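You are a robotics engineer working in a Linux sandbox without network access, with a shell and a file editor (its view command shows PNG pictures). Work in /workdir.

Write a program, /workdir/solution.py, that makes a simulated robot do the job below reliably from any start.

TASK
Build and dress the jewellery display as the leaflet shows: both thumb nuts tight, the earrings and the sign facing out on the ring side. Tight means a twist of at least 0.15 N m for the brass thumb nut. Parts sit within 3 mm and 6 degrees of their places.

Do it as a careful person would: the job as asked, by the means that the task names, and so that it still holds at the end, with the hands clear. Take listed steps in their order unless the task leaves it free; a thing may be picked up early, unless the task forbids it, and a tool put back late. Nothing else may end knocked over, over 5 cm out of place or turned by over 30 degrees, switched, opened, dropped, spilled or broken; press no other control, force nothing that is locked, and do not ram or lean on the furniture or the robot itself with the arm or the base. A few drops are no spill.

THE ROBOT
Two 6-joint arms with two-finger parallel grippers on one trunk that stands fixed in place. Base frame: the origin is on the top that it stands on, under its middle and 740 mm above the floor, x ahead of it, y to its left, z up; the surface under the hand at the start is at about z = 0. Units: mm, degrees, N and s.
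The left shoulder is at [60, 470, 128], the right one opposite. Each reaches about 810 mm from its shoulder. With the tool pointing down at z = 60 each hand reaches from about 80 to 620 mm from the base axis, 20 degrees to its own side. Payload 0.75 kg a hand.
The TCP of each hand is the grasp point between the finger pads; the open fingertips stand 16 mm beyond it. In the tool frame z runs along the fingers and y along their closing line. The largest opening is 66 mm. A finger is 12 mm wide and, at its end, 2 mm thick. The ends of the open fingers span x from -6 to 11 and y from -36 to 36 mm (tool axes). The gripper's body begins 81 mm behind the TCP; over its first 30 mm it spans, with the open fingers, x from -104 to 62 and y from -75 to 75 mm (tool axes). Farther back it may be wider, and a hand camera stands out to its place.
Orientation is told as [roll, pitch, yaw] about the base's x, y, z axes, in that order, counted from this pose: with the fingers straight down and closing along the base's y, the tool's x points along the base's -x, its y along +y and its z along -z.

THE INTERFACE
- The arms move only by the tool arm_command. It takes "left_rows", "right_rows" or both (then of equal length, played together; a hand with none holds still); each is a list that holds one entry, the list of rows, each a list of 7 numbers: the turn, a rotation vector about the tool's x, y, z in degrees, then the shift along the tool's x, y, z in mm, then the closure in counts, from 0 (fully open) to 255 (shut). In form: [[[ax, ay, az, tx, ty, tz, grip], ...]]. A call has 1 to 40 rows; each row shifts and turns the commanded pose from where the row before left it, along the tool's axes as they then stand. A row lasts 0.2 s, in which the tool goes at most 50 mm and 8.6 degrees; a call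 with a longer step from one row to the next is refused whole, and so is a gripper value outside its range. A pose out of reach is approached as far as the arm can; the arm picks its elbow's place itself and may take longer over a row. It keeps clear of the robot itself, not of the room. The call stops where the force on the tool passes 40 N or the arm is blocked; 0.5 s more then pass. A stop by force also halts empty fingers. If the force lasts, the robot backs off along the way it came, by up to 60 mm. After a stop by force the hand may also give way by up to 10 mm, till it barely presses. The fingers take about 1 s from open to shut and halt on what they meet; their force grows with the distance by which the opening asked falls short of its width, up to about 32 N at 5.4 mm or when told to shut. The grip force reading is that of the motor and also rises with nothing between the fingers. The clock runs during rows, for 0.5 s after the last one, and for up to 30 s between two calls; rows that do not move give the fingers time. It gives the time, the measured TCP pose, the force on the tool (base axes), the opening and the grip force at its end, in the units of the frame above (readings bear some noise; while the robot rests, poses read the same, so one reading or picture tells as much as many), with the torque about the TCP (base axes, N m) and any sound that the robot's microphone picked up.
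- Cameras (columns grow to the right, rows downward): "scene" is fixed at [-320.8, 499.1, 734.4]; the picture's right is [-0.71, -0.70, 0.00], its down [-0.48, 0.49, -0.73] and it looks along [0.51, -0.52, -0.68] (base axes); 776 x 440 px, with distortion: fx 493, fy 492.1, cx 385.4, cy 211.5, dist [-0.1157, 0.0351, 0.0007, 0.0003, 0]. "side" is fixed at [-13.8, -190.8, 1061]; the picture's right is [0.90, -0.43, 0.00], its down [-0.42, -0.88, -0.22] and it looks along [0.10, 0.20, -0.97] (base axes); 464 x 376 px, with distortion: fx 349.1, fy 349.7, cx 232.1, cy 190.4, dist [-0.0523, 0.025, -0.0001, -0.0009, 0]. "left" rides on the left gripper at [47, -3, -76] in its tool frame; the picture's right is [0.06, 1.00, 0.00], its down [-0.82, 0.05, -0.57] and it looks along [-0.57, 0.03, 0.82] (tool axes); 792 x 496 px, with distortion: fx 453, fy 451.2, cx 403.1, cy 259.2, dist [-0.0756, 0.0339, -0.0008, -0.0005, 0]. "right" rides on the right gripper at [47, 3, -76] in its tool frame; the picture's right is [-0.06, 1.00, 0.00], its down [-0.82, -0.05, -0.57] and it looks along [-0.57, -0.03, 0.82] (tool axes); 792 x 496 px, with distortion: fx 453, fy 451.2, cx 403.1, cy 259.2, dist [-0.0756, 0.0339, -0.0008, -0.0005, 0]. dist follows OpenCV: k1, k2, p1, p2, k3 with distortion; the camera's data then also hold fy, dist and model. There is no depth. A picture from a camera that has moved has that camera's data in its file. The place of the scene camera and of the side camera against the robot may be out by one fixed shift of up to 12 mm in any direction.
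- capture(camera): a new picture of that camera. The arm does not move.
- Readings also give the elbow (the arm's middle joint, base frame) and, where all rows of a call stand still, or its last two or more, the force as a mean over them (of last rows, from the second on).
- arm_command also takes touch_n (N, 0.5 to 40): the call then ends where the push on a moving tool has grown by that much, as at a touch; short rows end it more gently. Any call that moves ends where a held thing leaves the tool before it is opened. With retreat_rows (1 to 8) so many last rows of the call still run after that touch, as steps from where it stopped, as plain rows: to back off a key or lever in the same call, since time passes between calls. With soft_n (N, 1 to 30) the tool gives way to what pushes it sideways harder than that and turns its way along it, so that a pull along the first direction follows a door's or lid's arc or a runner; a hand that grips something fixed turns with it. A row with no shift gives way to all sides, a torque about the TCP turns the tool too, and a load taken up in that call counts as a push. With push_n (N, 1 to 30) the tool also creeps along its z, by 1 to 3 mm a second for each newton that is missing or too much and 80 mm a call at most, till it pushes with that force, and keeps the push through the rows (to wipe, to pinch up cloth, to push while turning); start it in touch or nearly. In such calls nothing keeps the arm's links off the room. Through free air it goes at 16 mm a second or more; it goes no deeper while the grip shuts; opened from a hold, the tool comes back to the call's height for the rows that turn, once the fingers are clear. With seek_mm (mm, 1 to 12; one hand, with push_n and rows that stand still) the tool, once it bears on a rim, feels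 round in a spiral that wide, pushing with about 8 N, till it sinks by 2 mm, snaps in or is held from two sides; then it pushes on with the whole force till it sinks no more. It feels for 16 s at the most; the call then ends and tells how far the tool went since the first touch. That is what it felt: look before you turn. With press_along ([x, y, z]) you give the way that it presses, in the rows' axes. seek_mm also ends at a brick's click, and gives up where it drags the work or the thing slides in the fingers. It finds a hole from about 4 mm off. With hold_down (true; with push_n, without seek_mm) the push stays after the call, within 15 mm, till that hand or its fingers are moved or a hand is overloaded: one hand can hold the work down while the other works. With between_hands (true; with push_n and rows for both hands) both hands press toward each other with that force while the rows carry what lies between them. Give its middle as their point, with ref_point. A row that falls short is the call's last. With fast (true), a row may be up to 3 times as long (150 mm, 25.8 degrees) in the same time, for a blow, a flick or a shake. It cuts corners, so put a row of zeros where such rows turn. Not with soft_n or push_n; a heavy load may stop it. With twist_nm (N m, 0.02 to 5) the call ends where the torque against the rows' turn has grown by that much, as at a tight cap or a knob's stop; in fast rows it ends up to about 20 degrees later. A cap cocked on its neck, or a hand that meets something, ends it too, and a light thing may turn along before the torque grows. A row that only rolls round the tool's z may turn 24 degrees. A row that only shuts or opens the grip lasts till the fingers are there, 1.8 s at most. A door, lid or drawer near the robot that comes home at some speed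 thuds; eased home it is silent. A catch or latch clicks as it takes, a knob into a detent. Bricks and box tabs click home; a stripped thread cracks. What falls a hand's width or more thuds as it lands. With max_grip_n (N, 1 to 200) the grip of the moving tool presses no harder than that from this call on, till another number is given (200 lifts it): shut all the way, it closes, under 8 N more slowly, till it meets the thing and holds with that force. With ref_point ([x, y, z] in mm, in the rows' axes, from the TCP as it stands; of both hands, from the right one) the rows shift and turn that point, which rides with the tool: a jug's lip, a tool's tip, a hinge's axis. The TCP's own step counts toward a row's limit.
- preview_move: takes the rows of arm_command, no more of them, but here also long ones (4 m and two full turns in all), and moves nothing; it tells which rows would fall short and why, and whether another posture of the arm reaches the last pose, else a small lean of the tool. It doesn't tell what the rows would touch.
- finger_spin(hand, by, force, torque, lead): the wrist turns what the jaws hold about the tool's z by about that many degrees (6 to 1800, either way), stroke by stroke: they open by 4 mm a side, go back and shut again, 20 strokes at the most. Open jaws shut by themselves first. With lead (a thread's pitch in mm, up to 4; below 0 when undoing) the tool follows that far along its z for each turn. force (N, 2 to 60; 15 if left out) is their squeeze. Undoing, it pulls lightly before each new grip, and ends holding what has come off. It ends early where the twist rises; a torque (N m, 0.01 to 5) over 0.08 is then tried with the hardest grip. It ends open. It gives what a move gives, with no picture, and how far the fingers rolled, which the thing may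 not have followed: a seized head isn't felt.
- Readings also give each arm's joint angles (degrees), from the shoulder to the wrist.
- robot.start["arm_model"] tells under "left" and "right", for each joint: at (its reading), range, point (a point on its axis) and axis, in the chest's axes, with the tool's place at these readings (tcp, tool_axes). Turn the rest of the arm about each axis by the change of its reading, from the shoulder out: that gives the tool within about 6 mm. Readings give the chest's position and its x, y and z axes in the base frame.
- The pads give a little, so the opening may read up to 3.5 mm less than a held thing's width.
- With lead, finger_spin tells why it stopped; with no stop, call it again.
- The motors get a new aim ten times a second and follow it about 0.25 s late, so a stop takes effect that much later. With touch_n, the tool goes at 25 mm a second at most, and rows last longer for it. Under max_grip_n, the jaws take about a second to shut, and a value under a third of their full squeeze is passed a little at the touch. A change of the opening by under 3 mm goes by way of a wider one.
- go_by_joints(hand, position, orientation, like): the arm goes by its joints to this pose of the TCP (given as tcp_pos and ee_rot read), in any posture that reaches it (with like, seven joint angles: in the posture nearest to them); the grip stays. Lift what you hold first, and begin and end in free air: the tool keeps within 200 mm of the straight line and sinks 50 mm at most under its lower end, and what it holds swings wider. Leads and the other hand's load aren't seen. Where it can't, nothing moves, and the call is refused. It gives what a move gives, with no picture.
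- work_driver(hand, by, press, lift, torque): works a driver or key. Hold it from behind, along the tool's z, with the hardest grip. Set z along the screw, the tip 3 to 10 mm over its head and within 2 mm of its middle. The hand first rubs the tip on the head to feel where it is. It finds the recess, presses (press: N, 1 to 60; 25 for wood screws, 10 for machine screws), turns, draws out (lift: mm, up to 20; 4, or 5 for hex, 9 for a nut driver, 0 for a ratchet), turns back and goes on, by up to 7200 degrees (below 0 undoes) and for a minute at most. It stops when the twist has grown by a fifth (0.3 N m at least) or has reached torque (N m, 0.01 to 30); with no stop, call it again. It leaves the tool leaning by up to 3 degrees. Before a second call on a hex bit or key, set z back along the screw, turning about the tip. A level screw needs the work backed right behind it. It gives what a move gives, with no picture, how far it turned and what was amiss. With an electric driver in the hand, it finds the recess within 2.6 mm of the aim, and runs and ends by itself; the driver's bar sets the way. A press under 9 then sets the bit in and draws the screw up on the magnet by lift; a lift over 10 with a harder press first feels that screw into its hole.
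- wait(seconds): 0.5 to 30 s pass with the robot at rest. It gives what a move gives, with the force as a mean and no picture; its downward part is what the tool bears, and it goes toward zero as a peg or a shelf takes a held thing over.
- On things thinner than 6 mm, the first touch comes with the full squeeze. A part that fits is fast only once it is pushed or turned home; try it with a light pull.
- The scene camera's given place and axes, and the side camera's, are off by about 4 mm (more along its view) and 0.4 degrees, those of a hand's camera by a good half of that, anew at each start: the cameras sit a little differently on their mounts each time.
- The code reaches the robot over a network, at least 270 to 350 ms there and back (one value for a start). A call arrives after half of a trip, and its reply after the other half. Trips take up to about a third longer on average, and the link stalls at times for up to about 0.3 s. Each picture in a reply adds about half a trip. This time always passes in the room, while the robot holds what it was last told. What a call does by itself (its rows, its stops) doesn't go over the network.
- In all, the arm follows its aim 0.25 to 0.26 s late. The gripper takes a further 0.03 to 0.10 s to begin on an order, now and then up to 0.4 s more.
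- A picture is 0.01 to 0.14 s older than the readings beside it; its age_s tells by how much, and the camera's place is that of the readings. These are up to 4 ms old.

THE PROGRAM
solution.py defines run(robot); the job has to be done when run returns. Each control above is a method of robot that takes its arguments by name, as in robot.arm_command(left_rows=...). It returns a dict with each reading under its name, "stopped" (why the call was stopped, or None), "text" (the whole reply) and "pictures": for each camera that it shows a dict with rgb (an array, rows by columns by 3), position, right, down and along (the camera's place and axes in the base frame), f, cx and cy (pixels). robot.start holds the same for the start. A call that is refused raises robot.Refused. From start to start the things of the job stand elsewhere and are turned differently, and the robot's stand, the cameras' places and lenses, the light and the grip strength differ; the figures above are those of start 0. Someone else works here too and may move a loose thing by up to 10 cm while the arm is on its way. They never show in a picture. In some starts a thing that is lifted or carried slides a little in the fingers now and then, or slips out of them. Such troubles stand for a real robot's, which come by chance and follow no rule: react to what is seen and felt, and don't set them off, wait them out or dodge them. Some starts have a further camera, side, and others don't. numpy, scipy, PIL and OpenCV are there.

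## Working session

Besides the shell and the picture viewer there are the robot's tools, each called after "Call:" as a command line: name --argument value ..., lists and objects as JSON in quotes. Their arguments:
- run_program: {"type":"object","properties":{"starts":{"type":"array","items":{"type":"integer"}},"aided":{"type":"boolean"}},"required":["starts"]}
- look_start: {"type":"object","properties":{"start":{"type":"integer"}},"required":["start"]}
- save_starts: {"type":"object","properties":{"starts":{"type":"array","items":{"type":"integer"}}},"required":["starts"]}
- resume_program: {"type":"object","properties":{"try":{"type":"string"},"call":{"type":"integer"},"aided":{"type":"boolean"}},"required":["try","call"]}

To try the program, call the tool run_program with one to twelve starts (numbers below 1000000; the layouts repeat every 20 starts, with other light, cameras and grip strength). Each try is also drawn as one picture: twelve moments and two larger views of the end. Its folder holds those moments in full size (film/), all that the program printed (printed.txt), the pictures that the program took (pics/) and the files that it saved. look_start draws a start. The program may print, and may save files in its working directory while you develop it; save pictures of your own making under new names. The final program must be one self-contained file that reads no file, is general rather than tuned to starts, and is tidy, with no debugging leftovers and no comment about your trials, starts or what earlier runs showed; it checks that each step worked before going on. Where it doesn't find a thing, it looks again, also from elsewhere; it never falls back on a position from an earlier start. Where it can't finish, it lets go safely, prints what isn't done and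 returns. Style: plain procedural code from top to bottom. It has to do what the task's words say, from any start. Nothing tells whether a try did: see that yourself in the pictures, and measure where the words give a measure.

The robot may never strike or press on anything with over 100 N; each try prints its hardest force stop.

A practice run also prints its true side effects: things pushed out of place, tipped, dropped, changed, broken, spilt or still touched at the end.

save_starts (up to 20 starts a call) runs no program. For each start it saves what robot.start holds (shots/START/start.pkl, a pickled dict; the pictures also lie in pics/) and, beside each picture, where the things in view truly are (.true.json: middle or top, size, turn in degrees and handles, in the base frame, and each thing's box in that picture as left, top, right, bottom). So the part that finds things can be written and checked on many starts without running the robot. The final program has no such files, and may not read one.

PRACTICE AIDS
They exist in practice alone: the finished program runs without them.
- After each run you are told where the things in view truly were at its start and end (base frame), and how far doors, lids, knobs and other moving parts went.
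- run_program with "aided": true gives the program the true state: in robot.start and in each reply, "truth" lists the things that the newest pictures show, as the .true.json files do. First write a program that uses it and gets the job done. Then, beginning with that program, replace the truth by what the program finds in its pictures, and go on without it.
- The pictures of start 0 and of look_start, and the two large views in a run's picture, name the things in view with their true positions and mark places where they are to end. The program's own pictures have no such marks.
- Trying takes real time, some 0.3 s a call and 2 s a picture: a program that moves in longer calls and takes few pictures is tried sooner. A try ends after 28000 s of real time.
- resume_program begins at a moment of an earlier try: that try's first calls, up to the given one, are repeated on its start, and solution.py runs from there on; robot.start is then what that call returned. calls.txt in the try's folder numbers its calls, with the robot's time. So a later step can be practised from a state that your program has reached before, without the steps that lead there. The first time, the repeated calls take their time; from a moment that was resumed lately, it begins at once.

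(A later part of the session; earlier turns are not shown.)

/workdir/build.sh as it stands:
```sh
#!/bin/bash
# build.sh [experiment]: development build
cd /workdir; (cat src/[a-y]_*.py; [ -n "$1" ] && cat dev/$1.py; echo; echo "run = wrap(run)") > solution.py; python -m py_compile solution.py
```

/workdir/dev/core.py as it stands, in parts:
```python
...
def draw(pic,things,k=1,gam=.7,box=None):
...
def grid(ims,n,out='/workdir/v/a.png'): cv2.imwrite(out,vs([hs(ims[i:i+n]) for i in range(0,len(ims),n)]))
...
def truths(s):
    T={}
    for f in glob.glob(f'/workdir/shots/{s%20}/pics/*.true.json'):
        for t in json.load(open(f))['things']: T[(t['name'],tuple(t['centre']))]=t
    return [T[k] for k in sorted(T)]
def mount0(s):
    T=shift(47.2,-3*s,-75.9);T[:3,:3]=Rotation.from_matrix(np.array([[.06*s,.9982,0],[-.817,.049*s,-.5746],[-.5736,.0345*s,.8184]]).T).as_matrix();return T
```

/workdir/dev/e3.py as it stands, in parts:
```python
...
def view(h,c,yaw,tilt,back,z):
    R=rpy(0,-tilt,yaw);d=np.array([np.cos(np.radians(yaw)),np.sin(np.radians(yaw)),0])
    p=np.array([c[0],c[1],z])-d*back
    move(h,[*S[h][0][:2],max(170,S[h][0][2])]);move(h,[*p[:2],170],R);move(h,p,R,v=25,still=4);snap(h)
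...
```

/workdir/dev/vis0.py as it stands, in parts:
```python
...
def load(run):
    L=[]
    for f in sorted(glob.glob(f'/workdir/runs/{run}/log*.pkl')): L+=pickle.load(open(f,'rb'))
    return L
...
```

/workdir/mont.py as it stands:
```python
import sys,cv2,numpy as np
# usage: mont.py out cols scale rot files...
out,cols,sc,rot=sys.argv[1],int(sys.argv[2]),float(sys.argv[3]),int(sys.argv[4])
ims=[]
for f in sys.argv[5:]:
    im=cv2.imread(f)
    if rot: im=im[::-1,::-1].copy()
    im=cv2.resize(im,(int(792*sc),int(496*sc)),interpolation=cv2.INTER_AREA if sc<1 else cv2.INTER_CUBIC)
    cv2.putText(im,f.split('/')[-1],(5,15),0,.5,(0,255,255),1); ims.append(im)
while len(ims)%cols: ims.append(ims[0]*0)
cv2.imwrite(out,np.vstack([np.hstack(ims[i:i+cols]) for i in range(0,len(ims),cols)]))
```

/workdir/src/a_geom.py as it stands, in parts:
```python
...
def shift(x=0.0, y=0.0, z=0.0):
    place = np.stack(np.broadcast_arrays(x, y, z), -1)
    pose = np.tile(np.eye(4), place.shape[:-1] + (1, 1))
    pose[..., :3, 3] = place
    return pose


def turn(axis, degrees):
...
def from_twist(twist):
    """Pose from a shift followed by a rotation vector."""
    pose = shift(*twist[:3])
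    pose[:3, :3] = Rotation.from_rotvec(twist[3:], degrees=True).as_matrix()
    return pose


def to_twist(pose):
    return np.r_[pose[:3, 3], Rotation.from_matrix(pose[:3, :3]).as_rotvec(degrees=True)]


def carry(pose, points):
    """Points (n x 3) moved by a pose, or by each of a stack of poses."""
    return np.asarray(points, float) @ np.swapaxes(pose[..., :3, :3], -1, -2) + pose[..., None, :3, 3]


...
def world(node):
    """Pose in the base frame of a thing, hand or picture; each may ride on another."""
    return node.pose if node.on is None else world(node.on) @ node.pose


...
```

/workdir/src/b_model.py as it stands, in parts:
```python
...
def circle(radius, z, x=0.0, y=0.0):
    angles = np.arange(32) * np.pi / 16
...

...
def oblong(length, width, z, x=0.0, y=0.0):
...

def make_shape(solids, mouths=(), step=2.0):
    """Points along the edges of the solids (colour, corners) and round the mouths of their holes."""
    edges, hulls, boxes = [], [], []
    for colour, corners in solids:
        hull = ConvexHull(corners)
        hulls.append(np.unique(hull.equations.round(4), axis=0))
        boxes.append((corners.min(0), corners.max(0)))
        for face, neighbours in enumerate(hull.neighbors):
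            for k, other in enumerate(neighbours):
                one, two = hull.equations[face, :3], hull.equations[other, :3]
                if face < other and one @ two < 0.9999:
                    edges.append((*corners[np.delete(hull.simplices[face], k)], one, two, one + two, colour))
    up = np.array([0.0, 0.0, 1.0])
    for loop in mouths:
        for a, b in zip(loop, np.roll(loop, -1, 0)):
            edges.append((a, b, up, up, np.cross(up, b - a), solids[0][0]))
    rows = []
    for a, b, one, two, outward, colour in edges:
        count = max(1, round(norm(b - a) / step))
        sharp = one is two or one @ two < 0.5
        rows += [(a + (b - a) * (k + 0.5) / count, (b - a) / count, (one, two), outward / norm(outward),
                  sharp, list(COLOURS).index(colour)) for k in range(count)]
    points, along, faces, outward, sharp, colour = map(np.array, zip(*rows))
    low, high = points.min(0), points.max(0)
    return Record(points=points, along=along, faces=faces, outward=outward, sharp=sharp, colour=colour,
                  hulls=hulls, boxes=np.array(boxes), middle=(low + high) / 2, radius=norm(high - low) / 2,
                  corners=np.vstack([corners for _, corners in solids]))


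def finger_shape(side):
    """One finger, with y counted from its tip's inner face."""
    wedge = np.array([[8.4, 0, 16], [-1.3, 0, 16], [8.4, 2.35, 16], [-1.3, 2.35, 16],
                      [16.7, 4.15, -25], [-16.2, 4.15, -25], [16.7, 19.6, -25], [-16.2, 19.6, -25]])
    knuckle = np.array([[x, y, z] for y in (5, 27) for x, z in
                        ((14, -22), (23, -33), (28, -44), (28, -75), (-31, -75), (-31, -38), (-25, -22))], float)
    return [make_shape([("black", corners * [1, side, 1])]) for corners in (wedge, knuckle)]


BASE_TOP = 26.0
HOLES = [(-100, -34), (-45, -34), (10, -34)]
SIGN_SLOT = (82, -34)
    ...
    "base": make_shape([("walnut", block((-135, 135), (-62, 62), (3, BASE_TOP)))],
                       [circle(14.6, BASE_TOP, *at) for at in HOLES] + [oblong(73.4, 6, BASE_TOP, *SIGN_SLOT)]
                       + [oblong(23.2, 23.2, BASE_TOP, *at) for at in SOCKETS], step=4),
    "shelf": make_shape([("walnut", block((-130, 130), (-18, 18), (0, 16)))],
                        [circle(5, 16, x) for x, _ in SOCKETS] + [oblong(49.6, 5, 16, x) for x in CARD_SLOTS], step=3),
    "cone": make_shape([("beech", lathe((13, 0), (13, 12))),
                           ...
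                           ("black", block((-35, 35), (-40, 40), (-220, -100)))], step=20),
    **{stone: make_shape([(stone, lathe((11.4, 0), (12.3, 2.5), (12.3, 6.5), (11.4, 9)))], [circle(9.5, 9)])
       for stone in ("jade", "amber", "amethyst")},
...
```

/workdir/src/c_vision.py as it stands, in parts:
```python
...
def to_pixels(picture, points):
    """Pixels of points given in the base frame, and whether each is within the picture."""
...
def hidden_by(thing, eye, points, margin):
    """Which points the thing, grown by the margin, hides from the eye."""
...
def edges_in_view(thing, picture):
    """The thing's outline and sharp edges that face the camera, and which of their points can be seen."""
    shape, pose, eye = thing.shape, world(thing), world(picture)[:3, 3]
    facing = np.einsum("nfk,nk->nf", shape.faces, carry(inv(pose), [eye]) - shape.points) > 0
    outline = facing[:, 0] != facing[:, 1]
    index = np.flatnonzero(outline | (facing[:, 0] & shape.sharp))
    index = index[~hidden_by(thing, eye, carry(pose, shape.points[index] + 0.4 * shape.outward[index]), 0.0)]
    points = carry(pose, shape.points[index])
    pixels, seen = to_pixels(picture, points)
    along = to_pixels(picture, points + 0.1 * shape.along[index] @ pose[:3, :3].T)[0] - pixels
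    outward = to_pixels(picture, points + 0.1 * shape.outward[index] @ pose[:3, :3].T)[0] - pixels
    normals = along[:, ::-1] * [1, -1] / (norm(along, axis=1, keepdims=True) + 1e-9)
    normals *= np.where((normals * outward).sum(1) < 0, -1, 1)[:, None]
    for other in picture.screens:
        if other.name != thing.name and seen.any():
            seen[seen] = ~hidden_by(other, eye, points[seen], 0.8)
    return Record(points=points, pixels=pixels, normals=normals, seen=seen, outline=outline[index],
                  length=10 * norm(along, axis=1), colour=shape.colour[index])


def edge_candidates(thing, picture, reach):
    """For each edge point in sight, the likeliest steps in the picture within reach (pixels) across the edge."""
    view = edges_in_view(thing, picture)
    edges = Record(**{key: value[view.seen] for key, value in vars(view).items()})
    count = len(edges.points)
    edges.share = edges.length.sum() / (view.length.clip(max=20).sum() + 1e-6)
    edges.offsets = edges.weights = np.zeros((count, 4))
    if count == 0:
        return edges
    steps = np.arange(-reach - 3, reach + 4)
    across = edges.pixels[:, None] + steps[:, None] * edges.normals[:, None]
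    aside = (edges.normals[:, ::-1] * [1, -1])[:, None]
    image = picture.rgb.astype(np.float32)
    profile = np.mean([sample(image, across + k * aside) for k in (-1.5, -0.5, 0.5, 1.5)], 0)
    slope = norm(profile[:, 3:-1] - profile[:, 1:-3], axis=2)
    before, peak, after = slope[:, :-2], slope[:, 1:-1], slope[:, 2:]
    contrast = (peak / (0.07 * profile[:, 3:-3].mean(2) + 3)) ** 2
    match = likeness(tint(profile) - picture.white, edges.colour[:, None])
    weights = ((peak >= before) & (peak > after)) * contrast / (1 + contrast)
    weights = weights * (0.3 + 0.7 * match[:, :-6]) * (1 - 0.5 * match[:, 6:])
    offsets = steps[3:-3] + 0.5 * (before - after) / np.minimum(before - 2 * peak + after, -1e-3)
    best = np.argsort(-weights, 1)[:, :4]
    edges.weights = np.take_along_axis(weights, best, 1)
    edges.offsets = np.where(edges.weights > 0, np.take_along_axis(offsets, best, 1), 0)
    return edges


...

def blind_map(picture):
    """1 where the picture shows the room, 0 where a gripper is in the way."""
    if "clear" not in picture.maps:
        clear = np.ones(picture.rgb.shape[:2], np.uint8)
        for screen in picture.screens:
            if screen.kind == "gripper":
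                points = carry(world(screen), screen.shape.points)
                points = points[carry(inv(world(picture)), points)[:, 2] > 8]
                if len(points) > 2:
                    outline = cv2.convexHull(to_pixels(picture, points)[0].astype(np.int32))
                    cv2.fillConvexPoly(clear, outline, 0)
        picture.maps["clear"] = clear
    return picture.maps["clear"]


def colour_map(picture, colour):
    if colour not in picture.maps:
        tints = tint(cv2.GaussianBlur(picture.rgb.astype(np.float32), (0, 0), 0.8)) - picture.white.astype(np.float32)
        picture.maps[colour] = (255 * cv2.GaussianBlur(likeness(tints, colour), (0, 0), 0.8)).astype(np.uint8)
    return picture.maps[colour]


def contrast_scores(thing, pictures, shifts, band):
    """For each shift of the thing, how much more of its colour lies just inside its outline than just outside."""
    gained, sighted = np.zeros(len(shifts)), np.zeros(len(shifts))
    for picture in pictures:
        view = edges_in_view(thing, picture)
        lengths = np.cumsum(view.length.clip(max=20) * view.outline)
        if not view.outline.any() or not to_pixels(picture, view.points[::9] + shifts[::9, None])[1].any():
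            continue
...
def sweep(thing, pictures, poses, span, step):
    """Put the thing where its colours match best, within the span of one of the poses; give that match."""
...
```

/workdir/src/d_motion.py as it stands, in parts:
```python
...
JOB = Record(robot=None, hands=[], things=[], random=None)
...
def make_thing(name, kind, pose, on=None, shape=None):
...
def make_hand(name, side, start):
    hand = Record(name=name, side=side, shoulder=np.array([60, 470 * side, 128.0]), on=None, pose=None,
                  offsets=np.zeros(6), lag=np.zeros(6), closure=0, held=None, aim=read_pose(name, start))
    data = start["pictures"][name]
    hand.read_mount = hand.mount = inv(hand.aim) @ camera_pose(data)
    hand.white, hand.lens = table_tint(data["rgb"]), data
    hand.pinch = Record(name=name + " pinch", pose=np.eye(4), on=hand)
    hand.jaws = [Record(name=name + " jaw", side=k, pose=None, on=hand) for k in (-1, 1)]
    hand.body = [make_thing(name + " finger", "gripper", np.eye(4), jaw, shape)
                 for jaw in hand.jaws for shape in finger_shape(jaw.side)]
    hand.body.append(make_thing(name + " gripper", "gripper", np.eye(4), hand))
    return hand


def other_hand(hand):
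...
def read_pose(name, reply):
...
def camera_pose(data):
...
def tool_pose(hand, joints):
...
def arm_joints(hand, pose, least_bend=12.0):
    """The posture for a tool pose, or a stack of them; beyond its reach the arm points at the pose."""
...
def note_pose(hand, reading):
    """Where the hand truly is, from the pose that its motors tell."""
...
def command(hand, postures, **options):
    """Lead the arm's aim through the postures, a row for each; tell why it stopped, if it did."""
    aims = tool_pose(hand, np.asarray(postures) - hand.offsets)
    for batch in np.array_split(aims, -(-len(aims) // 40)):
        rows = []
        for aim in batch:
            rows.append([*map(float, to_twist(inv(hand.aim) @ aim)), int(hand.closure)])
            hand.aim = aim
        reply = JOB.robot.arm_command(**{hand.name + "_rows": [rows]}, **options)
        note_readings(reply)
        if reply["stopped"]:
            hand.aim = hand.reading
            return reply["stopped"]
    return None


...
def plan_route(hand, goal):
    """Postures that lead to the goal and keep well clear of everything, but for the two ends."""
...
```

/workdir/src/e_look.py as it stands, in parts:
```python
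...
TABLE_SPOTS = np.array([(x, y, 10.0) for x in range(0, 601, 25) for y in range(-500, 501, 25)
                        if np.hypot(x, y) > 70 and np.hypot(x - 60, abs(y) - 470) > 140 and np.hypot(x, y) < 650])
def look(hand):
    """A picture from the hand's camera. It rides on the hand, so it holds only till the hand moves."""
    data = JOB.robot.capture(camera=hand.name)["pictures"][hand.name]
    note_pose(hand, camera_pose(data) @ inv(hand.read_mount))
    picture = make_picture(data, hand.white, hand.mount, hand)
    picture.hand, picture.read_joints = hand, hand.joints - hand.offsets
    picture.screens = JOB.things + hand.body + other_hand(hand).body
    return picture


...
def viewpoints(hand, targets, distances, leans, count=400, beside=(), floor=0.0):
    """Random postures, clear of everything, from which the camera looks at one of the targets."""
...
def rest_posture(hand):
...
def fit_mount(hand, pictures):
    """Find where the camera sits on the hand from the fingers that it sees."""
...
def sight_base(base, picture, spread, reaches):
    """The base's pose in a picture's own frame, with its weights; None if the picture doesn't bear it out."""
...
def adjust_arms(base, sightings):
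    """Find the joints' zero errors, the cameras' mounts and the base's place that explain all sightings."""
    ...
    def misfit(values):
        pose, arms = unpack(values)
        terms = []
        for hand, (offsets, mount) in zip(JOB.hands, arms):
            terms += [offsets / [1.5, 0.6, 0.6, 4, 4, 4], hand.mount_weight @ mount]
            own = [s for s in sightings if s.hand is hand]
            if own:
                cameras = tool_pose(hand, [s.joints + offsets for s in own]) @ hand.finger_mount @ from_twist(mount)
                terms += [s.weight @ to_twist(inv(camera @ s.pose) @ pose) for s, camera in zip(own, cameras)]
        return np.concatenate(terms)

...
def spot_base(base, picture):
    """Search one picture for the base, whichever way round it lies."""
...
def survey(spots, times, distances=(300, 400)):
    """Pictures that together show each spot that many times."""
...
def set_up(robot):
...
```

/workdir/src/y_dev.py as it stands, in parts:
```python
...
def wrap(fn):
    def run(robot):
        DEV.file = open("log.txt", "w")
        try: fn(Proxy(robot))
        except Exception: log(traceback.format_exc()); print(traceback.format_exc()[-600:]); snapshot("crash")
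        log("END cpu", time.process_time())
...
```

```bash
cd /workdir/src; python - <<'E'
s=open('d_motion.py').read()
s=s.replace('''    hand.read_mount = hand.mount = inv(hand.aim) @ camera_pose(data)
''','''    hand.read_mount = hand.mount = camera_pose({
        "position": [47.2, -3 * side, -75.9], "right": [0.06 * side, 0.9982, 0],
        "down": [-0.817, 0.049 * side, -0.5746], "along": [-0.5736, 0.0345 * side, 0.8184]})
''').replace("lag=np.zeros(6), closure=0, held=None, aim","lag=np.zeros(6), skews=[], closure=0, held=None, aim")
open('d_motion.py','w').write(s)
s=open('e_look.py').read()
s=s.replace('''    note_pose(hand, camera_pose(data) @ inv(hand.read_mount))
''','''    joints = arm_joints(hand, camera_pose(data) @ inv(hand.read_mount), 0)
    hand.skews.append(joints - arm_joints(hand, hand.reading, 0))
    note_pose(hand, tool_pose(hand, joints - np.median(hand.skews, 0)))
''').replace('''picture.hand, picture.read_joints = hand, hand.joints - hand.offsets''','''picture.hand, picture.read_joints = hand, joints''')
s=s.replace('''                cameras = tool_pose(hand, [s.joints + offsets for s in own]) @ hand.finger_mount @ from_twist(mount)
''','''                joints = np.array([s.joints for s in own]) - np.median(hand.skews, 0) + offsets
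                cameras = tool_pose(hand, joints) @ hand.finger_mount @ from_twist(mount)
''')
open('e_look.py','w').write(s)
E
cd ..; cat > dev/t2.py <<'E'
from core import *
import time
for s in (0,11):
    st=pickle.load(open(f'/workdir/shots/{s}/start.pkl','rb'))
    set_up(Record(start=st))
    print([t for t in truths(s) if 'base' in t['name']][0])
    JOB.things.append(make_thing("leaflet", "leaflet", shift(560, 0)))
    for h in JOB.hands:
        fit_mount(h,[Record(rgb=h.lens['rgb'])])
        JOB.robot.capture=lambda camera:st
        b=make_thing('base','base',shift(360,0));t=time.time();p=look(h);spot_base(b,p);sg=sight_base(b,p,[10,10,10,3,3,3],(3,3));print(time.time()-t)
        t=time.time();v=viewpoints(h,[b.pose[:3,3]],(380,430),(15,35),1500,[rest_posture(other_hand(h))],150);print(len(v),time.time()-t)
        t=time.time();v=viewpoints(h,[b.pose[:3,3]],(250,330),(5,45),1500,[rest_posture(other_hand(h))],125);print(len(v),time.time()-t)
        print(to_twist(tool_pose(h,rest_posture(h))),plan_route(h,rest_posture(h)),time.time()-t)
    if sg: adjust_arms(b,[sg])
    travel=lambda h,q:print(h.name,q,tool_pose(h,q)[:3,3]);import core;core.travel=travel;core.stand_back=lambda h:0
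    if s==0: t=time.time();survey(TABLE_SPOTS,2);print(time.time()-t)
E
cd dev; python t2.py
```

```text
{'name': 'display base', 'centre': [301.0, 7.0, 13.0], 'size': [270.0, 124.0, 26.0], 'yaw': -87.0, 'tilt': 0, 'foot_top_z': [0.0, 26.0], 'box': [-14, -7, 353, 44]}
   0.0 c0 p0 spot [5.02 2.65] [306.11  15.94   3.36  -3.96  -4.21 -90.63]
   0.0 c0 p0 sight left 0.85 0.16 [-0.13 -0.11 -0.01  0.    0.11  0.  ]
0.39168739318847656
311 0.11306929588317871
336 0.10496973991394043
[355.29 444.17 339.07   7.42 169.85  -0.65] [array([ -5., -15.,  85.,   0., 100.,   0.])] 0.1321091651916504
   0.0 c0 p0 spot [10.22  4.9 ] [299.28  12.43   1.61   1.18   2.5  -88.1 ]
   0.0 c0 p0 sight right 0.82 0.26 [-0.01  0.96 -2.63  0.65  0.17  0.05]
0.45381736755371094
288 0.04990100860595703
315 0.08894014358520508
[ 355.29 -444.17  339.07   -7.42  169.85    0.65] [array([  5., -15.,  85.,   0., 100.,   0.])] 0.1197504997253418
   0.0 c0 p0 survey 15 [806  17   1]
right [ 49.95  10.08  65.75  28.64 111.65  74.7 ] [ 230.23 -129.23  310.37]
right [ 51.88  35.64  31.21   8.18  82.13 104.79] [408.9   20.33 285.75]
right [ 11.62  -0.43 102.01  57.38  68.96  68.69] [ 421.37 -235.36  255.35]
right [ 14.09 -32.33 114.06 -14.83 102.8  -13.  ] [ 237.03 -476.97  263.78]
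right [ 70.11   1.92  79.4  -14.49 113.01 -37.38] [ 210.71 -188.77  283.36]
right [  74.63   -0.84   77.29  -21.69  106.22 -109.74] [ 216.95 -166.48  312.84]
right [  35.04   12.37   67.85  -31.82  106.88 -122.03] [ 435.93 -329.5   289.32]
right [  37.06   33.45   30.5   -25.5   112.35 -135.51] [ 498.56 -238.4   294.03]
left [-68.79  22.77  56.8  -27.42 112.6  -68.15] [132.87  47.58 261.  ]
left [ -23.    -13.77   96.01  -21.9    90.25 -103.2 ] [314.21 281.15 290.3 ]
left [ -7.41 -24.64 110.84   0.26 109.84  11.78] [231.81 448.51 253.43]
left [ -9.4    2.72  81.8    5.15 112.86  45.47] [371.05 435.27 263.59]
left [-61.4   -7.11  87.24  17.9  115.2   94.27] [234.74 265.55 300.46]
left [-47.1   -5.52 104.38  34.33  47.8   98.08] [420.99 204.07 244.73]
left [-59.84  -1.84  82.46  29.88  91.99 103.93] [330.49 202.47 306.72]
0.2610812187194824
{'name': 'display base', 'centre': [406.0, -1.0, 13.0], 'size': [270.0, 124.0, 26.0], 'yaw': 107.0, 'tilt': 0, 'foot_top_z': [0.0, 26.0], 'box': [27, 27, 458, 276]}
   0.0 c0 p0 spot [60.37 17.21] [420.18  26.62 -19.44  10.04  -0.91 -74.85]
   0.0 c0 p0 sight left 0.81 0.83 [-0.07  0.03 -0.11  0.12 -0.05 -0.01]
0.4962894916534424
378 0.04919028282165527
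104 0.05650925636291504
[355.29 444.17 339.07   7.42 169.85  -0.65] [array([ -5., -15.,  85.,   0., 100.,   0.])] 0.08880233764648438
   0.0 c0 p0 spot [-4.17 -1.77] [512.73 -49.08  13.03  -8.2   -7.67   8.57]
   0.0 c0 p0 sight right 0.84 0.33 [ 0.08 -1.49  2.09 -1.56 -1.03 -0.21]
0.3998832702636719
250 0.03779315948486328
98 0.04052901268005371
[ 355.29 -444.17  339.07   -7.42  169.85    0.65] [array([  5., -15.,  85.,   0., 100.,   0.])] 0.06747913360595703
```

```bash
cd /workdir; python mont.py v/a.png 2 0.7 1 shots/11/pics/000_left.png shots/19/pics/000_left.png; grep -E "^---|display base" all.txt | awk '/^---/{printf "%s: ",$2;next}{print $3,$4,$9}' | tr '\n' ';'; ./build.sh x1
```

```text
0: [301.0, 7.0, -87.0;1: [407.0, 16.0, -89.0;2: [288.0, 8.0, -97.0;3: [344.0, -38.0, -103.0;4: [387.0, -59.0, -90.0;5: [380.0, 30.0, -97.0;6: [415.0, 10.0, -90.0;7: [392.0, 23.0, -95.0;8: [354.0, -11.0, -86.0;9: [415.0, -33.0, -91.0;10: [439.0, -47.0, -93.0;11: [406.0, -1.0, 107.0;12: [389.0, -27.0, -90.0;13: [394.0, -61.0, -86.0;14: [294.0, 54.0, -91.0;15: [405.0, -25.0, -91.0;16: [342.0, -9.0, -90.0;17: [439.0, -34.0, -83.0;18: [427.0, 6.0, -98.0;19: [352.0, 22.0, 88.0;
```

View /workdir/v/a.png

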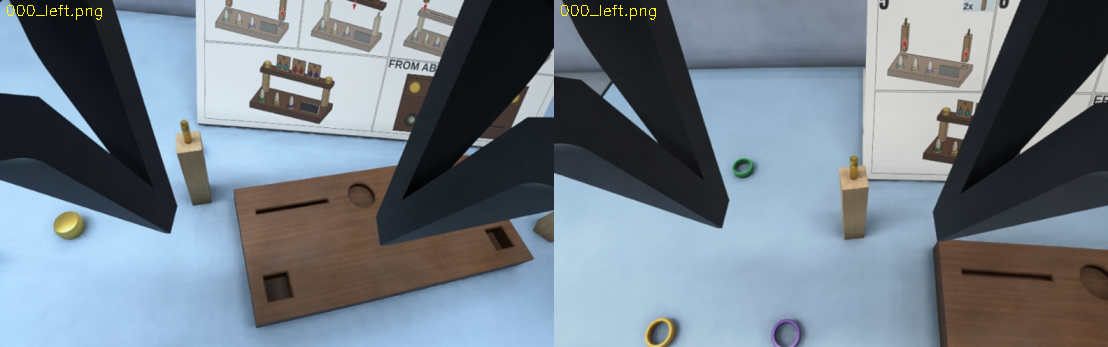

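Call:
run_program --starts '[2,11,19]' --aided true

```text
start 2: the program ran to its end; ended at 0 s after 1 calls; force stops 0; side effects: none; picture: runs/008_start2/film.png
truly, at the start (base frame, mm): display base middle [288.0, 8.0, 13.0], turned -97.0 degrees; square post middle [304.0, 198.0, 60.0], turned -66.0 degrees; square post middle [381.0, -205.0, 60.0], turned -63.0 degrees; slotted shelf middle [118.0, -117.0, 8.0], turned -94.0 degrees; ring cone middle [120.0, 112.0, 27.0], turned 107.0 degrees; jade ring middle [246.0, 336.0, 5.0], turned -72.0 degrees; ring cone middle [88.0, 284.0, 27.0], turned -144.0 degrees; amber ring middle [181.0, 286.0, 5.0], turned -160.0 degrees; ring cone middle [407.0, 302.0, 27.0], turned -35.0 degrees; amethyst ring middle [405.0, -54.0, 5.0], turned -132.0 degrees; turquoise earring card middle [228.0, -273.0, 41.0], turned -107.0 degrees; carnelian earring card middle [320.0, -213.0, 41.0], turned -107.0 degrees; lapis earring card middle [253.0, -192.0, 41.0], turned -107.0 degrees; small sign middle [294.0, -294.0, 31.0], turned -107.0 degrees; brass thumb nut middle [253.0, 216.0, 8.0], turned -70.0 degrees; brass thumb nut middle [204.0, -387.0, 8.0], turned -93.0 degrees
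truly, at the end (base frame, mm): display base middle [288.0, 8.0, 13.0], turned -97.0 degrees; square post middle [304.0, 198.0, 60.0], turned -66.0 degrees; square post middle [381.0, -205.0, 60.0], turned -63.0 degrees; slotted shelf middle [118.0, -117.0, 8.0], turned -94.0 degrees; ring cone middle [120.0, 112.0, 27.0], turned 107.0 degrees; jade ring middle [246.0, 336.0, 5.0], turned -72.0 degrees; ring cone middle [88.0, 284.0, 27.0], turned -144.0 degrees; amber ring middle [181.0, 286.0, 5.0], turned -160.0 degrees; ring cone middle [407.0, 302.0, 27.0], turned -35.0 degrees; amethyst ring middle [405.0, -54.0, 5.0], turned -132.0 degrees; turquoise earring card middle [228.0, -273.0, 41.0], turned -107.0 degrees; carnelian earring card middle [320.0, -213.0, 41.0], turned -107.0 degrees; lapis earring card middle [253.0, -192.0, 41.0], turned -107.0 degrees; small sign middle [294.0, -294.0, 31.0], turned -107.0 degrees; brass thumb nut middle [253.0, 216.0, 8.0], turned -70.0 degrees; brass thumb nut middle [204.0, -387.0, 8.0], turned -93.0 degrees
^^
  File "solution.py", line 633, in travel
    stopped = command(hand, np.vstack([ramp(hand, a, b) for a, b in zip(route, route[1:])] + [goal] * 2))
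  File "solution.py", line 571, in command
    reply = JOB.robot.arm_command(**{hand.name + "_rows": [rows]}, **options)
  File "solution.py", line 875, in call
    r = getattr(self.r, name)(**kw)
           ~~~~~~~~~~~~^^
Refused: row 1 steps farther than a row can; nothing moved

start 11: the program ran to its end; ended at 1 s after 1 calls; force stops 0; side effects: none; picture: runs/008_start11/film.png
truly, at the start (base frame, mm): display base middle [406.0, -1.0, 13.0], turned 107.0 degrees; square post middle [427.0, 181.0, 60.0], turned -73.0 degrees; square post middle [429.0, -197.0, 60.0], turned -129.0 degrees; slotted shelf middle [222.0, -44.0, 8.0], turned 103.0 degrees; ring cone middle [332.0, 376.0, 27.0], turned 29.0 degrees; jade ring middle [307.0, 455.0, 5.0], turned -138.0 degrees; ring cone middle [209.0, 124.0, 27.0], turned -140.0 degrees; amber ring middle [262.0, 132.0, 5.0], turned 12.0 degrees; ring cone middle [141.0, 107.0, 27.0], turned -73.0 degrees; amethyst ring middle [480.0, 201.0, 5.0], turned -146.0 degrees; turquoise earring card middle [194.0, -346.0, 41.0], turned -86.0 degrees; carnelian earring card middle [258.0, -256.0, 41.0], turned -86.0 degrees; lapis earring card middle [188.0, -261.0, 41.0], turned -86.0 degrees; small sign middle [263.0, -341.0, 31.0], turned -86.0 degrees; brass thumb nut middle [376.0, 297.0, 8.0], turned 101.0 degrees; brass thumb nut middle [360.0, -269.0, 8.0], turned -60.0 degrees
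truly, at the end (base frame, mm): display base middle [406.0, -1.0, 13.0], turned 107.0 degrees; square post middle [427.0, 181.0, 60.0], turned -73.0 degrees; square post middle [429.0, -197.0, 60.0], turned -129.0 degrees; slotted shelf middle [222.0, -44.0, 8.0], turned 103.0 degrees; ring cone middle [332.0, 376.0, 27.0], turned 29.0 degrees; jade ring middle [307.0, 455.0, 5.0], turned -138.0 degrees; ring cone middle [209.0, 124.0, 27.0], turned -140.0 degrees; amber ring middle [262.0, 132.0, 5.0], turned 12.0 degrees; ring cone middle [141.0, 107.0, 27.0], turned -73.0 degrees; amethyst ring middle [480.0, 201.0, 5.0], turned -146.0 degrees; turquoise earring card middle [194.0, -346.0, 41.0], turned -86.0 degrees; carnelian earring card middle [258.0, -256.0, 41.0], turned -86.0 degrees; lapis earring card middle [188.0, -261.0, 41.0], turned -86.0 degrees; small sign middle [263.0, -341.0, 31.0], turned -86.0 degrees; brass thumb nut middle [376.0, 297.0, 8.0], turned 101.0 degrees; brass thumb nut middle [360.0, -269.0, 8.0], turned -60.0 degrees
^^
  File "solution.py", line 633, in travel
    stopped = command(hand, np.vstack([ramp(hand, a, b) for a, b in zip(route, route[1:])] + [goal] * 2))
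  File "solution.py", line 571, in command
    reply = JOB.robot.arm_command(**{hand.name + "_rows": [rows]}, **options)
  File "solution.py", line 875, in call
    r = getattr(self.r, name)(**kw)
           ~~~~~~~~~~~~^^
Refused: row 1 steps farther than a row can; nothing moved

start 19: the program ran to its end; ended at 1 s after 1 calls; force stops 0; side effects: none; picture: runs/008_start19/film.png
truly, at the start (base frame, mm): display base middle [352.0, 22.0, 13.0], turned 88.0 degrees; square post middle [436.0, 229.0, 60.0], turned -81.0 degrees; square post middle [380.0, -229.0, 60.0], turned -72.0 degrees; slotted shelf middle [180.0, -35.0, 8.0], turned 92.0 degrees; ring cone middle [280.0, 427.0, 27.0], turned 66.0 degrees; jade ring middle [505.0, 356.0, 5.0], turned -178.0 degrees; ring cone middle [97.0, 243.0, 27.0], turned 101.0 degrees; amber ring middle [330.0, 390.0, 5.0], turned 45.0 degrees; ring cone middle [218.0, 170.0, 27.0], turned -29.0 degrees; amethyst ring middle [337.0, 282.0, 5.0], turned -73.0 degrees; turquoise earring card middle [198.0, -315.0, 41.0], turned -112.0 degrees; carnelian earring card middle [295.0, -263.0, 41.0], turned -112.0 degrees; lapis earring card middle [230.0, -236.0, 41.0], turned -112.0 degrees; small sign middle [262.0, -341.0, 31.0], turned -112.0 degrees; brass thumb nut middle [279.0, 229.0, 8.0], turned 90.0 degrees; brass thumb nut middle [453.0, -58.0, 8.0], turned -162.0 degrees
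truly, at the end (base frame, mm): display base middle [352.0, 22.0, 13.0], turned 88.0 degrees; square post middle [436.0, 229.0, 60.0], turned -81.0 degrees; square post middle [380.0, -229.0, 60.0], turned -72.0 degrees; slotted shelf middle [180.0, -35.0, 8.0], turned 92.0 degrees; ring cone middle [280.0, 427.0, 27.0], turned 66.0 degrees; jade ring middle [505.0, 356.0, 5.0], turned -178.0 degrees; ring cone middle [97.0, 243.0, 27.0], turned 101.0 degrees; amber ring middle [330.0, 390.0, 5.0], turned 45.0 degrees; ring cone middle [218.0, 170.0, 27.0], turned -29.0 degrees; amethyst ring middle [337.0, 282.0, 5.0], turned -73.0 degrees; turquoise earring card middle [198.0, -315.0, 41.0], turned -112.0 degrees; carnelian earring card middle [295.0, -263.0, 41.0], turned -112.0 degrees; lapis earring card middle [230.0, -236.0, 41.0], turned -112.0 degrees; small sign middle [262.0, -341.0, 31.0], turned -112.0 degrees; brass thumb nut middle [279.0, 229.0, 8.0], turned 90.0 degrees; brass thumb nut middle [453.0, -58.0, 8.0], turned -162.0 degrees
^^
  File "solution.py", line 633, in travel
    stopped = command(hand, np.vstack([ramp(hand, a, b) for a, b in zip(route, route[1:])] + [goal] * 2))
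  File "solution.py", line 571, in command
    reply = JOB.robot.arm_command(**{hand.name + "_rows": [rows]}, **options)
  File "solution.py", line 875, in call
    r = getattr(self.r, name)(**kw)
           ~~~~~~~~~~~~^^
Refused: row 1 steps farther than a row can; nothing moved
```

```bash
cd /workdir; sed -i 's/rows.append(\[\*map(float, to_twist(inv(hand.aim) @ aim)), int/rows.append([*map(float, np.roll(to_twist(inv(hand.aim) @ aim), 3)), int/' src/d_motion.py; sed -i 's/print(traceback.format_exc()\[-600:\])/print(traceback.format_exc()[-200:])/' src/y_dev.py; cd dev; cat > t3.py <<'E'
from core import *
st=pickle.load(open(f'/workdir/shots/11/start.pkl','rb'))
set_up(Record(start=st));h=JOB.hands[0]
fit_mount(h,[Record(rgb=h.lens['rgb'])])
JOB.robot.capture=lambda camera:st
b=make_thing('base','base',shift(360,0));p=look(h);spot_base(b,p)
grid([draw(p,[b]+h.body[:4]),np.dstack([colour_map(p,1),colour_map(p,2),blind_map(p)*100])],2)
E
python t3.py
```

```text
   0.0 c0 p0 spot [60.37 17.21] [420.18  26.62 -19.44  10.04  -0.91 -74.85]
```

View /workdir/v/a.png

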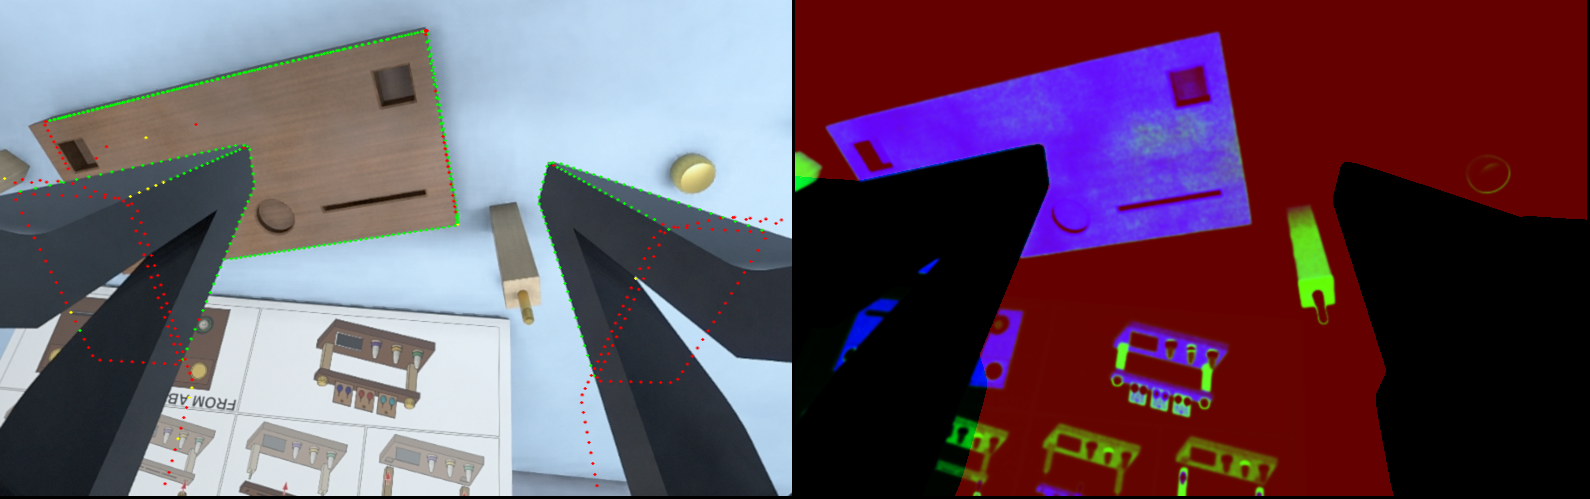

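```bash
cd /workdir/src; cat > ../dev/rep.py <<'E'
import glob
def rep(a,b,count=1):
    n=0
    for f in glob.glob('/workdir/src/*.py'):
        s=open(f).read()
        if a in s:
            n+=s.count(a);open(f,'w').write(s.replace(a,b))
    if n!=count: print('!!! replaced',n,'times:',a[:70])
def redef(src):
    import re
    for part in re.split(r'\n\n\n(?=def )',src.strip('\n')):
        name=re.match(r'def (\w+)',part).group(1);n=0
        for f in glob.glob('/workdir/src/*.py'):
            s=open(f).read();m=re.search(r'^def %s\(.*?\n\n\n'%name,s,re.S|re.M)
            if m: n+=1;open(f,'w').write(s[:m.start()]+part+'\n\n\n'+s[m.end():])
        if n!=1: print('!!! redef',name,n)
E
cd ../dev; python - <<'E'
from rep import *
rep("0.4 * shape.outward[index]), 0.0)]","0.4 * shape.outward[index]), -0.05)]")
redef('''
def blind_map(picture):
    """1 where the picture shows the room, 0 where a gripper is in the way."""
    if "clear" not in picture.maps:
        size = picture.rgb.shape[1::-1]
        grid = np.stack(np.meshgrid(np.arange(4.0, size[0], 8), np.arange(4.0, size[1], 8)), -1)
        rays = cv2.undistortPoints(((grid - picture.centre) / picture.focal).reshape(-1, 1, 2), np.eye(3),
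                                   np.array(picture.dist, float))[:, 0]
        points = carry(world(picture), 450 * np.c_[rays, np.ones(len(rays))])
        hidden = np.any([hidden_by(screen, world(picture)[:3, 3], points, 0.8)
                         for screen in picture.screens if screen.kind == "gripper"], 0)
        picture.maps["clear"] = cv2.resize(np.uint8(~hidden).reshape(grid.shape[:2]), size)
    return picture.maps["clear"]


def spot_base(base, picture):
    """Search one picture for the base, whichever way round it lies."""
    middles = [shift(x, y) for x in (260, 460) for y in (-100, 100)]
    sweep(base, [picture], [at @ turn(Z, angle) for at in middles for angle in range(-180, 0, 10)], 100, 10)
    sweep(base, [picture], [base.pose @ turn(Z, angle) for angle in range(-8, 9, 2)], 16, 4)
    ways = [make_thing(base.name, base.kind, base.pose @ turn(Z, angle)) for angle in (0, 180)]
    scores = []
    for way in ways:
        fit([way], [picture], [(way, [8, 8, 20, 4, 4, 2])], (36, 24, 12, 5, 3))
        edges = edge_candidates(way, picture, 3)
        scores.append(((edges.weights * (np.abs(edges.offsets) < 1.6)).max(1) - 0.15).sum())
    base.pose = ways[np.argmax(scores)].pose
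    log("spot", scores, to_twist(base.pose))
''')
E
python t3.py; cat > fake0.py <<'E'
from core import *
import core
def fake(st):
    st=dict(st);aim={h:read_pose(h,st) for h in('left','right')}
    def arm_command(**kw):
        for h in aim:
            for row in kw.get(h+'_rows',[[]])[0]:
                assert norm(row[:3])<8.6 and norm(row[3:6])<50,row
                aim[h]=aim[h]@from_twist(np.roll(row[:6],3));st['clock']+=.2
            st[h+'_tcp_pos']=aim[h][:3,3];st[h+'_ee_rot']=Rotation.from_matrix((aim[h]@DOWN)[:3,:3]).as_euler('xyz',degrees=True)
        st['clock']+=.9
        return dict(st,stopped=None)
    def capture(camera):
        C=aim[camera]@mount0(1 if camera=='left' else -1)
        return {'pictures':{camera:dict(st['pictures'][camera],position=C[:3,3],right=C[:3,0],down=C[:3,1],along=C[:3,2])}}
    return Record(start=dict(st),arm_command=arm_command,capture=capture,st=st)
if __name__=='__main__':
    r=fake(pickle.load(open('/workdir/shots/11/start.pkl','rb')));set_up(r);JOB.things.append(make_thing("leaflet", "leaflet", shift(560, 0)))
    survey(TABLE_SPOTS,2);print(r.st['clock'])
E
python fake0.py; ../build.sh x1
```

```text
   0.0 c0 p0 spot [172.56 148.75] [420.16  26.66 -19.25   9.92  -1.06 -74.88]
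   0.0 c0 p0 survey 17 [811  13]
68.8000000000003
```

```bash
cd /workdir/dev; cat > t3.py <<'E'
from core import *
st=pickle.load(open(f'/workdir/shots/11/start.pkl','rb'))
set_up(Record(start=st));h=JOB.hands[0]
fit_mount(h,[Record(rgb=h.lens['rgb'])])
JOB.robot.capture=lambda camera:st
b=make_thing('base','base',shift(406,0)@turn(Z,107));p=look(h)
sweep(b, [p], [b.pose @ turn(Z, angle) for angle in range(-8, 9, 2)], 60, 4);ims=[draw(p,[b],box=(0,0,520,300))];print(to_twist(b.pose))
for r in((36,24),(12,5,3)):
    fit([b], [p], [(b, [8, 8, 20, 4, 4, 2])], r);ims.append(draw(p,[b],box=(0,0,520,300)));print(to_twist(b.pose))
grid(ims,3)
E
python t3.py
```

```text
[418.  24.   0.   0.   0. 105.]
[419.93  26.26 -19.84  -0.5  -10.66 104.65]
[420.23  26.54 -19.57  -1.05 -10.83 104.73]
```

View /workdir/v/a.png

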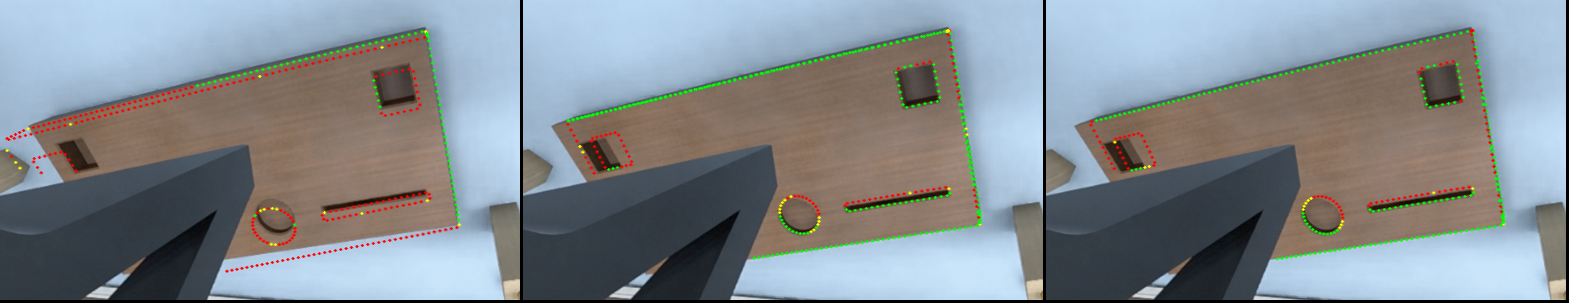

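```bash
cd /workdir/dev; python - <<'E'
from rep import *
redef('''
def make_shape(solids, mouths=(), step=2.0):
    """Points along the edges of the solids (colour, corners) and round their holes, at the foot of the chamfer."""
    edges, hulls, boxes = [], [], []
    for colour, corners in solids:
        hull = ConvexHull(corners)
        hulls.append(np.unique(hull.equations.round(4), axis=0))
        boxes.append((corners.min(0), corners.max(0)))
        for face, neighbours in enumerate(hull.neighbors):
            for k, other in enumerate(neighbours):
                one, two = hull.equations[face, :3], hull.equations[other, :3]
                if face < other and one @ two < 0.9999:
                    a, b = corners[np.delete(hull.simplices[face], k)]
                    edges.append((a, b, (one, two), one + two, 0.25 * (one + two), one @ two < 0.5, colour))
    up = np.array([0.0, 0.0, 1.0])
    for loop in mouths:
        for a, b in zip(loop, np.roll(loop, -1, 0)):
            inward = np.cross(up, b - a) / norm(b - a)
            edges.append((a, b, (up + inward, up + inward), inward, 1.6 * up, True, solids[0][0]))
    rows = []
    for a, b, faces, outward, proud, sharp, colour in edges:
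        count = max(1, round(norm(b - a) / step))
        rows += [(a + (b - a) * (k + 0.5) / count, (b - a) / count, faces, outward, proud,
                  sharp, list(COLOURS).index(colour)) for k in range(count)]
    points, along, faces, outward, proud, sharp, colour = map(np.array, zip(*rows))
    low, high = points.min(0), points.max(0)
    return Record(points=points, along=along, faces=faces, outward=outward, probes=points + proud, sharp=sharp,
                  colour=colour, hulls=hulls, boxes=np.array(boxes), middle=(low + high) / 2,
                  radius=norm(high - low) / 2, corners=np.vstack([corners for _, corners in solids]))


def edges_in_view(thing, picture, inner=True):
    """The thing's outline, if wanted also the sharp edges well inside it, and which of their points can be seen."""
    shape, pose, eye = thing.shape, world(thing), world(picture)[:3, 3]
    facing = np.einsum("nfk,nk->nf", shape.faces, carry(inv(pose), [eye]) - shape.points) > 0
    outline = facing[:, 0] != facing[:, 1]
    index = np.flatnonzero(outline | (facing[:, 0] & shape.sharp & inner))
    index = index[~hidden_by(thing, eye, carry(pose, shape.probes[index]), -0.05)]
    points, outline = carry(pose, shape.points[index]), outline[index]
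    pixels, seen = to_pixels(picture, points)
    along = to_pixels(picture, points + 0.1 * shape.along[index] @ pose[:3, :3].T)[0] - pixels
    outward = to_pixels(picture, points + 0.1 * shape.outward[index] @ pose[:3, :3].T)[0] - pixels
    normals = along[:, ::-1] * [1, -1] / (norm(along, axis=1, keepdims=True) + 1e-9)
    normals *= np.where((normals * outward).sum(1) < 0, -1, 1)[:, None]
    if outline.any():
        nearest = np.flatnonzero(outline)[cdist(pixels, pixels[outline]).argmin(1)]
        seen &= outline | (np.abs(((pixels - pixels[nearest]) * normals[nearest]).sum(1)) > 5)
    for other in picture.screens:
        if other.name != thing.name and seen.any():
            seen[seen] = ~hidden_by(other, eye, points[seen], 0.8)
    return Record(points=points, pixels=pixels, normals=normals, seen=seen, outline=outline,
                  length=(10 * norm(along, axis=1)).clip(max=20), colour=shape.colour[index])
''')
rep("    view = edges_in_view(thing, picture)\n    edges = Record","    view = edges_in_view(thing, picture, reach < 6)\n    edges = Record")
rep("edges.length.sum() / (view.length.clip(max=20).sum() + 1e-6)","edges.length @ edges.outline / (view.length @ view.outline + 1e-6)")
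rep("""        view = edges_in_view(thing, picture)
        lengths = np.cumsum(view.length.clip(max=20) * view.outline)""","""        view = edges_in_view(thing, picture, False)
        lengths = np.cumsum(view.length)""")
rep("""    weights = weights * (0.3 + 0.7 * match[:, :-6]) * (1 - 0.5 * match[:, 6:])
""","""    weights = weights * (0.3 + 0.7 * match[:, :-6]) * (1 - 0.5 * match[:, 6:] * edges.outline[:, None])
""")
rep("""[circle(14.6, BASE_TOP, *at) for at in HOLES] + [oblong(73.4, 6, BASE_TOP, *SIGN_SLOT)]
                       + [oblong(23.2, 23.2, BASE_TOP, *at)""","""[circle(13.3, 24.7, *at) for at in HOLES] + [oblong(70.8, 3.6, 24.8, *SIGN_SLOT)]
                       + [oblong(20.6, 20.6, 24.7, *at)""")
rep("""[circle(5, 16, x) for x, _ in SOCKETS] + [oblong(49.6, 5, 16, x) for x in CARD_SLOTS], step=3),""","""[circle(3.7, 14.7, x) for x, _ in SOCKETS] + [oblong(47, 2.4, 14.7, x) for x in CARD_SLOTS],
                        step=3),""")
rep("[circle(9.5, 9)]","[circle(9.4, 8.8)]")
E
python t3.py; python t2.py | grep -E "spot|sight"; ../build.sh x1
```

```text
[418.  24.   0.   0.   0. 105.]
[418.93  25.47 -15.37   3.73  -3.48 105.11]
[418.81  25.76 -15.28   3.26  -3.57 105.08]
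   0.0 c0 p0 spot [44.65 37.65] [309.3   13.73 -18.99  -1.48  -1.54 -90.23]
   0.0 c0 p0 sight left 0.83 0.20 [ 0.    0.24 -0.45  0.43  0.44  0.07]
   0.0 c0 p0 spot [62.41 48.31] [299.47  12.46   2.02   2.98   0.17 -88.26]
   0.0 c0 p0 sight right 0.82 0.25 [ 0.05 -0.23  0.92  0.28  0.38  0.11]
   0.0 c0 p0 spot [116.06 163.03] [416.39  25.3  -11.97   2.91  -5.71 105.13]
   0.0 c0 p0 sight left 0.61 0.80 [-0.01  0.    0.01 -0.04 -0.   -0.02]
   0.0 c0 p0 spot [32.37 28.33] [ 510.61  -35.77   -8.59   -4.26    7.37 -167.72]
   0.0 c0 p0 sight right 0.84 0.27 [-0.01 -0.36 -0.6  -0.18 -0.16  0.1 ]
```

Call:
run_program --starts '[11]' --aided true

```text
start 11: the program ran to its end; ended at 177 s after 70 calls; force stops 0; side effects: none; picture: runs/009_start11/film.png
truly, at the start (base frame, mm): display base middle [406.0, -1.0, 13.0], turned 107.0 degrees; square post middle [427.0, 181.0, 60.0], turned -73.0 degrees; square post middle [429.0, -197.0, 60.0], turned -129.0 degrees; slotted shelf middle [222.0, -44.0, 8.0], turned 103.0 degrees; ring cone middle [332.0, 376.0, 27.0], turned 29.0 degrees; jade ring middle [307.0, 455.0, 5.0], turned -138.0 degrees; ring cone middle [209.0, 124.0, 27.0], turned -140.0 degrees; amber ring middle [262.0, 132.0, 5.0], turned 12.0 degrees; ring cone middle [141.0, 107.0, 27.0], turned -73.0 degrees; amethyst ring middle [480.0, 201.0, 5.0], turned -146.0 degrees; turquoise earring card middle [194.0, -346.0, 41.0], turned -86.0 degrees; carnelian earring card middle [258.0, -256.0, 41.0], turned -86.0 degrees; lapis earring card middle [188.0, -261.0, 41.0], turned -86.0 degrees; small sign middle [263.0, -341.0, 31.0], turned -86.0 degrees; brass thumb nut middle [376.0, 297.0, 8.0], turned 101.0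 degrees; brass thumb nut middle [360.0, -269.0, 8.0], turned -60.0 degrees
truly, at the end (base frame, mm): display base middle [406.0, -1.0, 13.0], turned 107.0 degrees; square post middle [427.0, 181.0, 60.0], turned -73.0 degrees; square post middle [429.0, -197.0, 60.0], turned -129.0 degrees; slotted shelf middle [222.0, -44.0, 8.0], turned 103.0 degrees; ring cone middle [332.0, 376.0, 27.0], turned 29.0 degrees; jade ring middle [307.0, 455.0, 5.0], turned -138.0 degrees; ring cone middle [209.0, 124.0, 27.0], turned -140.0 degrees; amber ring middle [262.0, 132.0, 5.0], turned 12.0 degrees; ring cone middle [141.0, 107.0, 27.0], turned -73.0 degrees; amethyst ring middle [480.0, 201.0, 5.0], turned -146.0 degrees; turquoise earring card middle [194.0, -346.0, 41.0], turned -86.0 degrees; carnelian earring card middle [258.0, -256.0, 41.0], turned -86.0 degrees; lapis earring card middle [188.0, -261.0, 41.0], turned -86.0 degrees; small sign middle [263.0, -341.0, 31.0], turned -86.0 degrees; brass thumb nut middle [376.0, 297.0, 8.0], turned 101.0 degrees; brass thumb nut middle [360.0, -269.0, 8.0], turned -60.0 degrees
```

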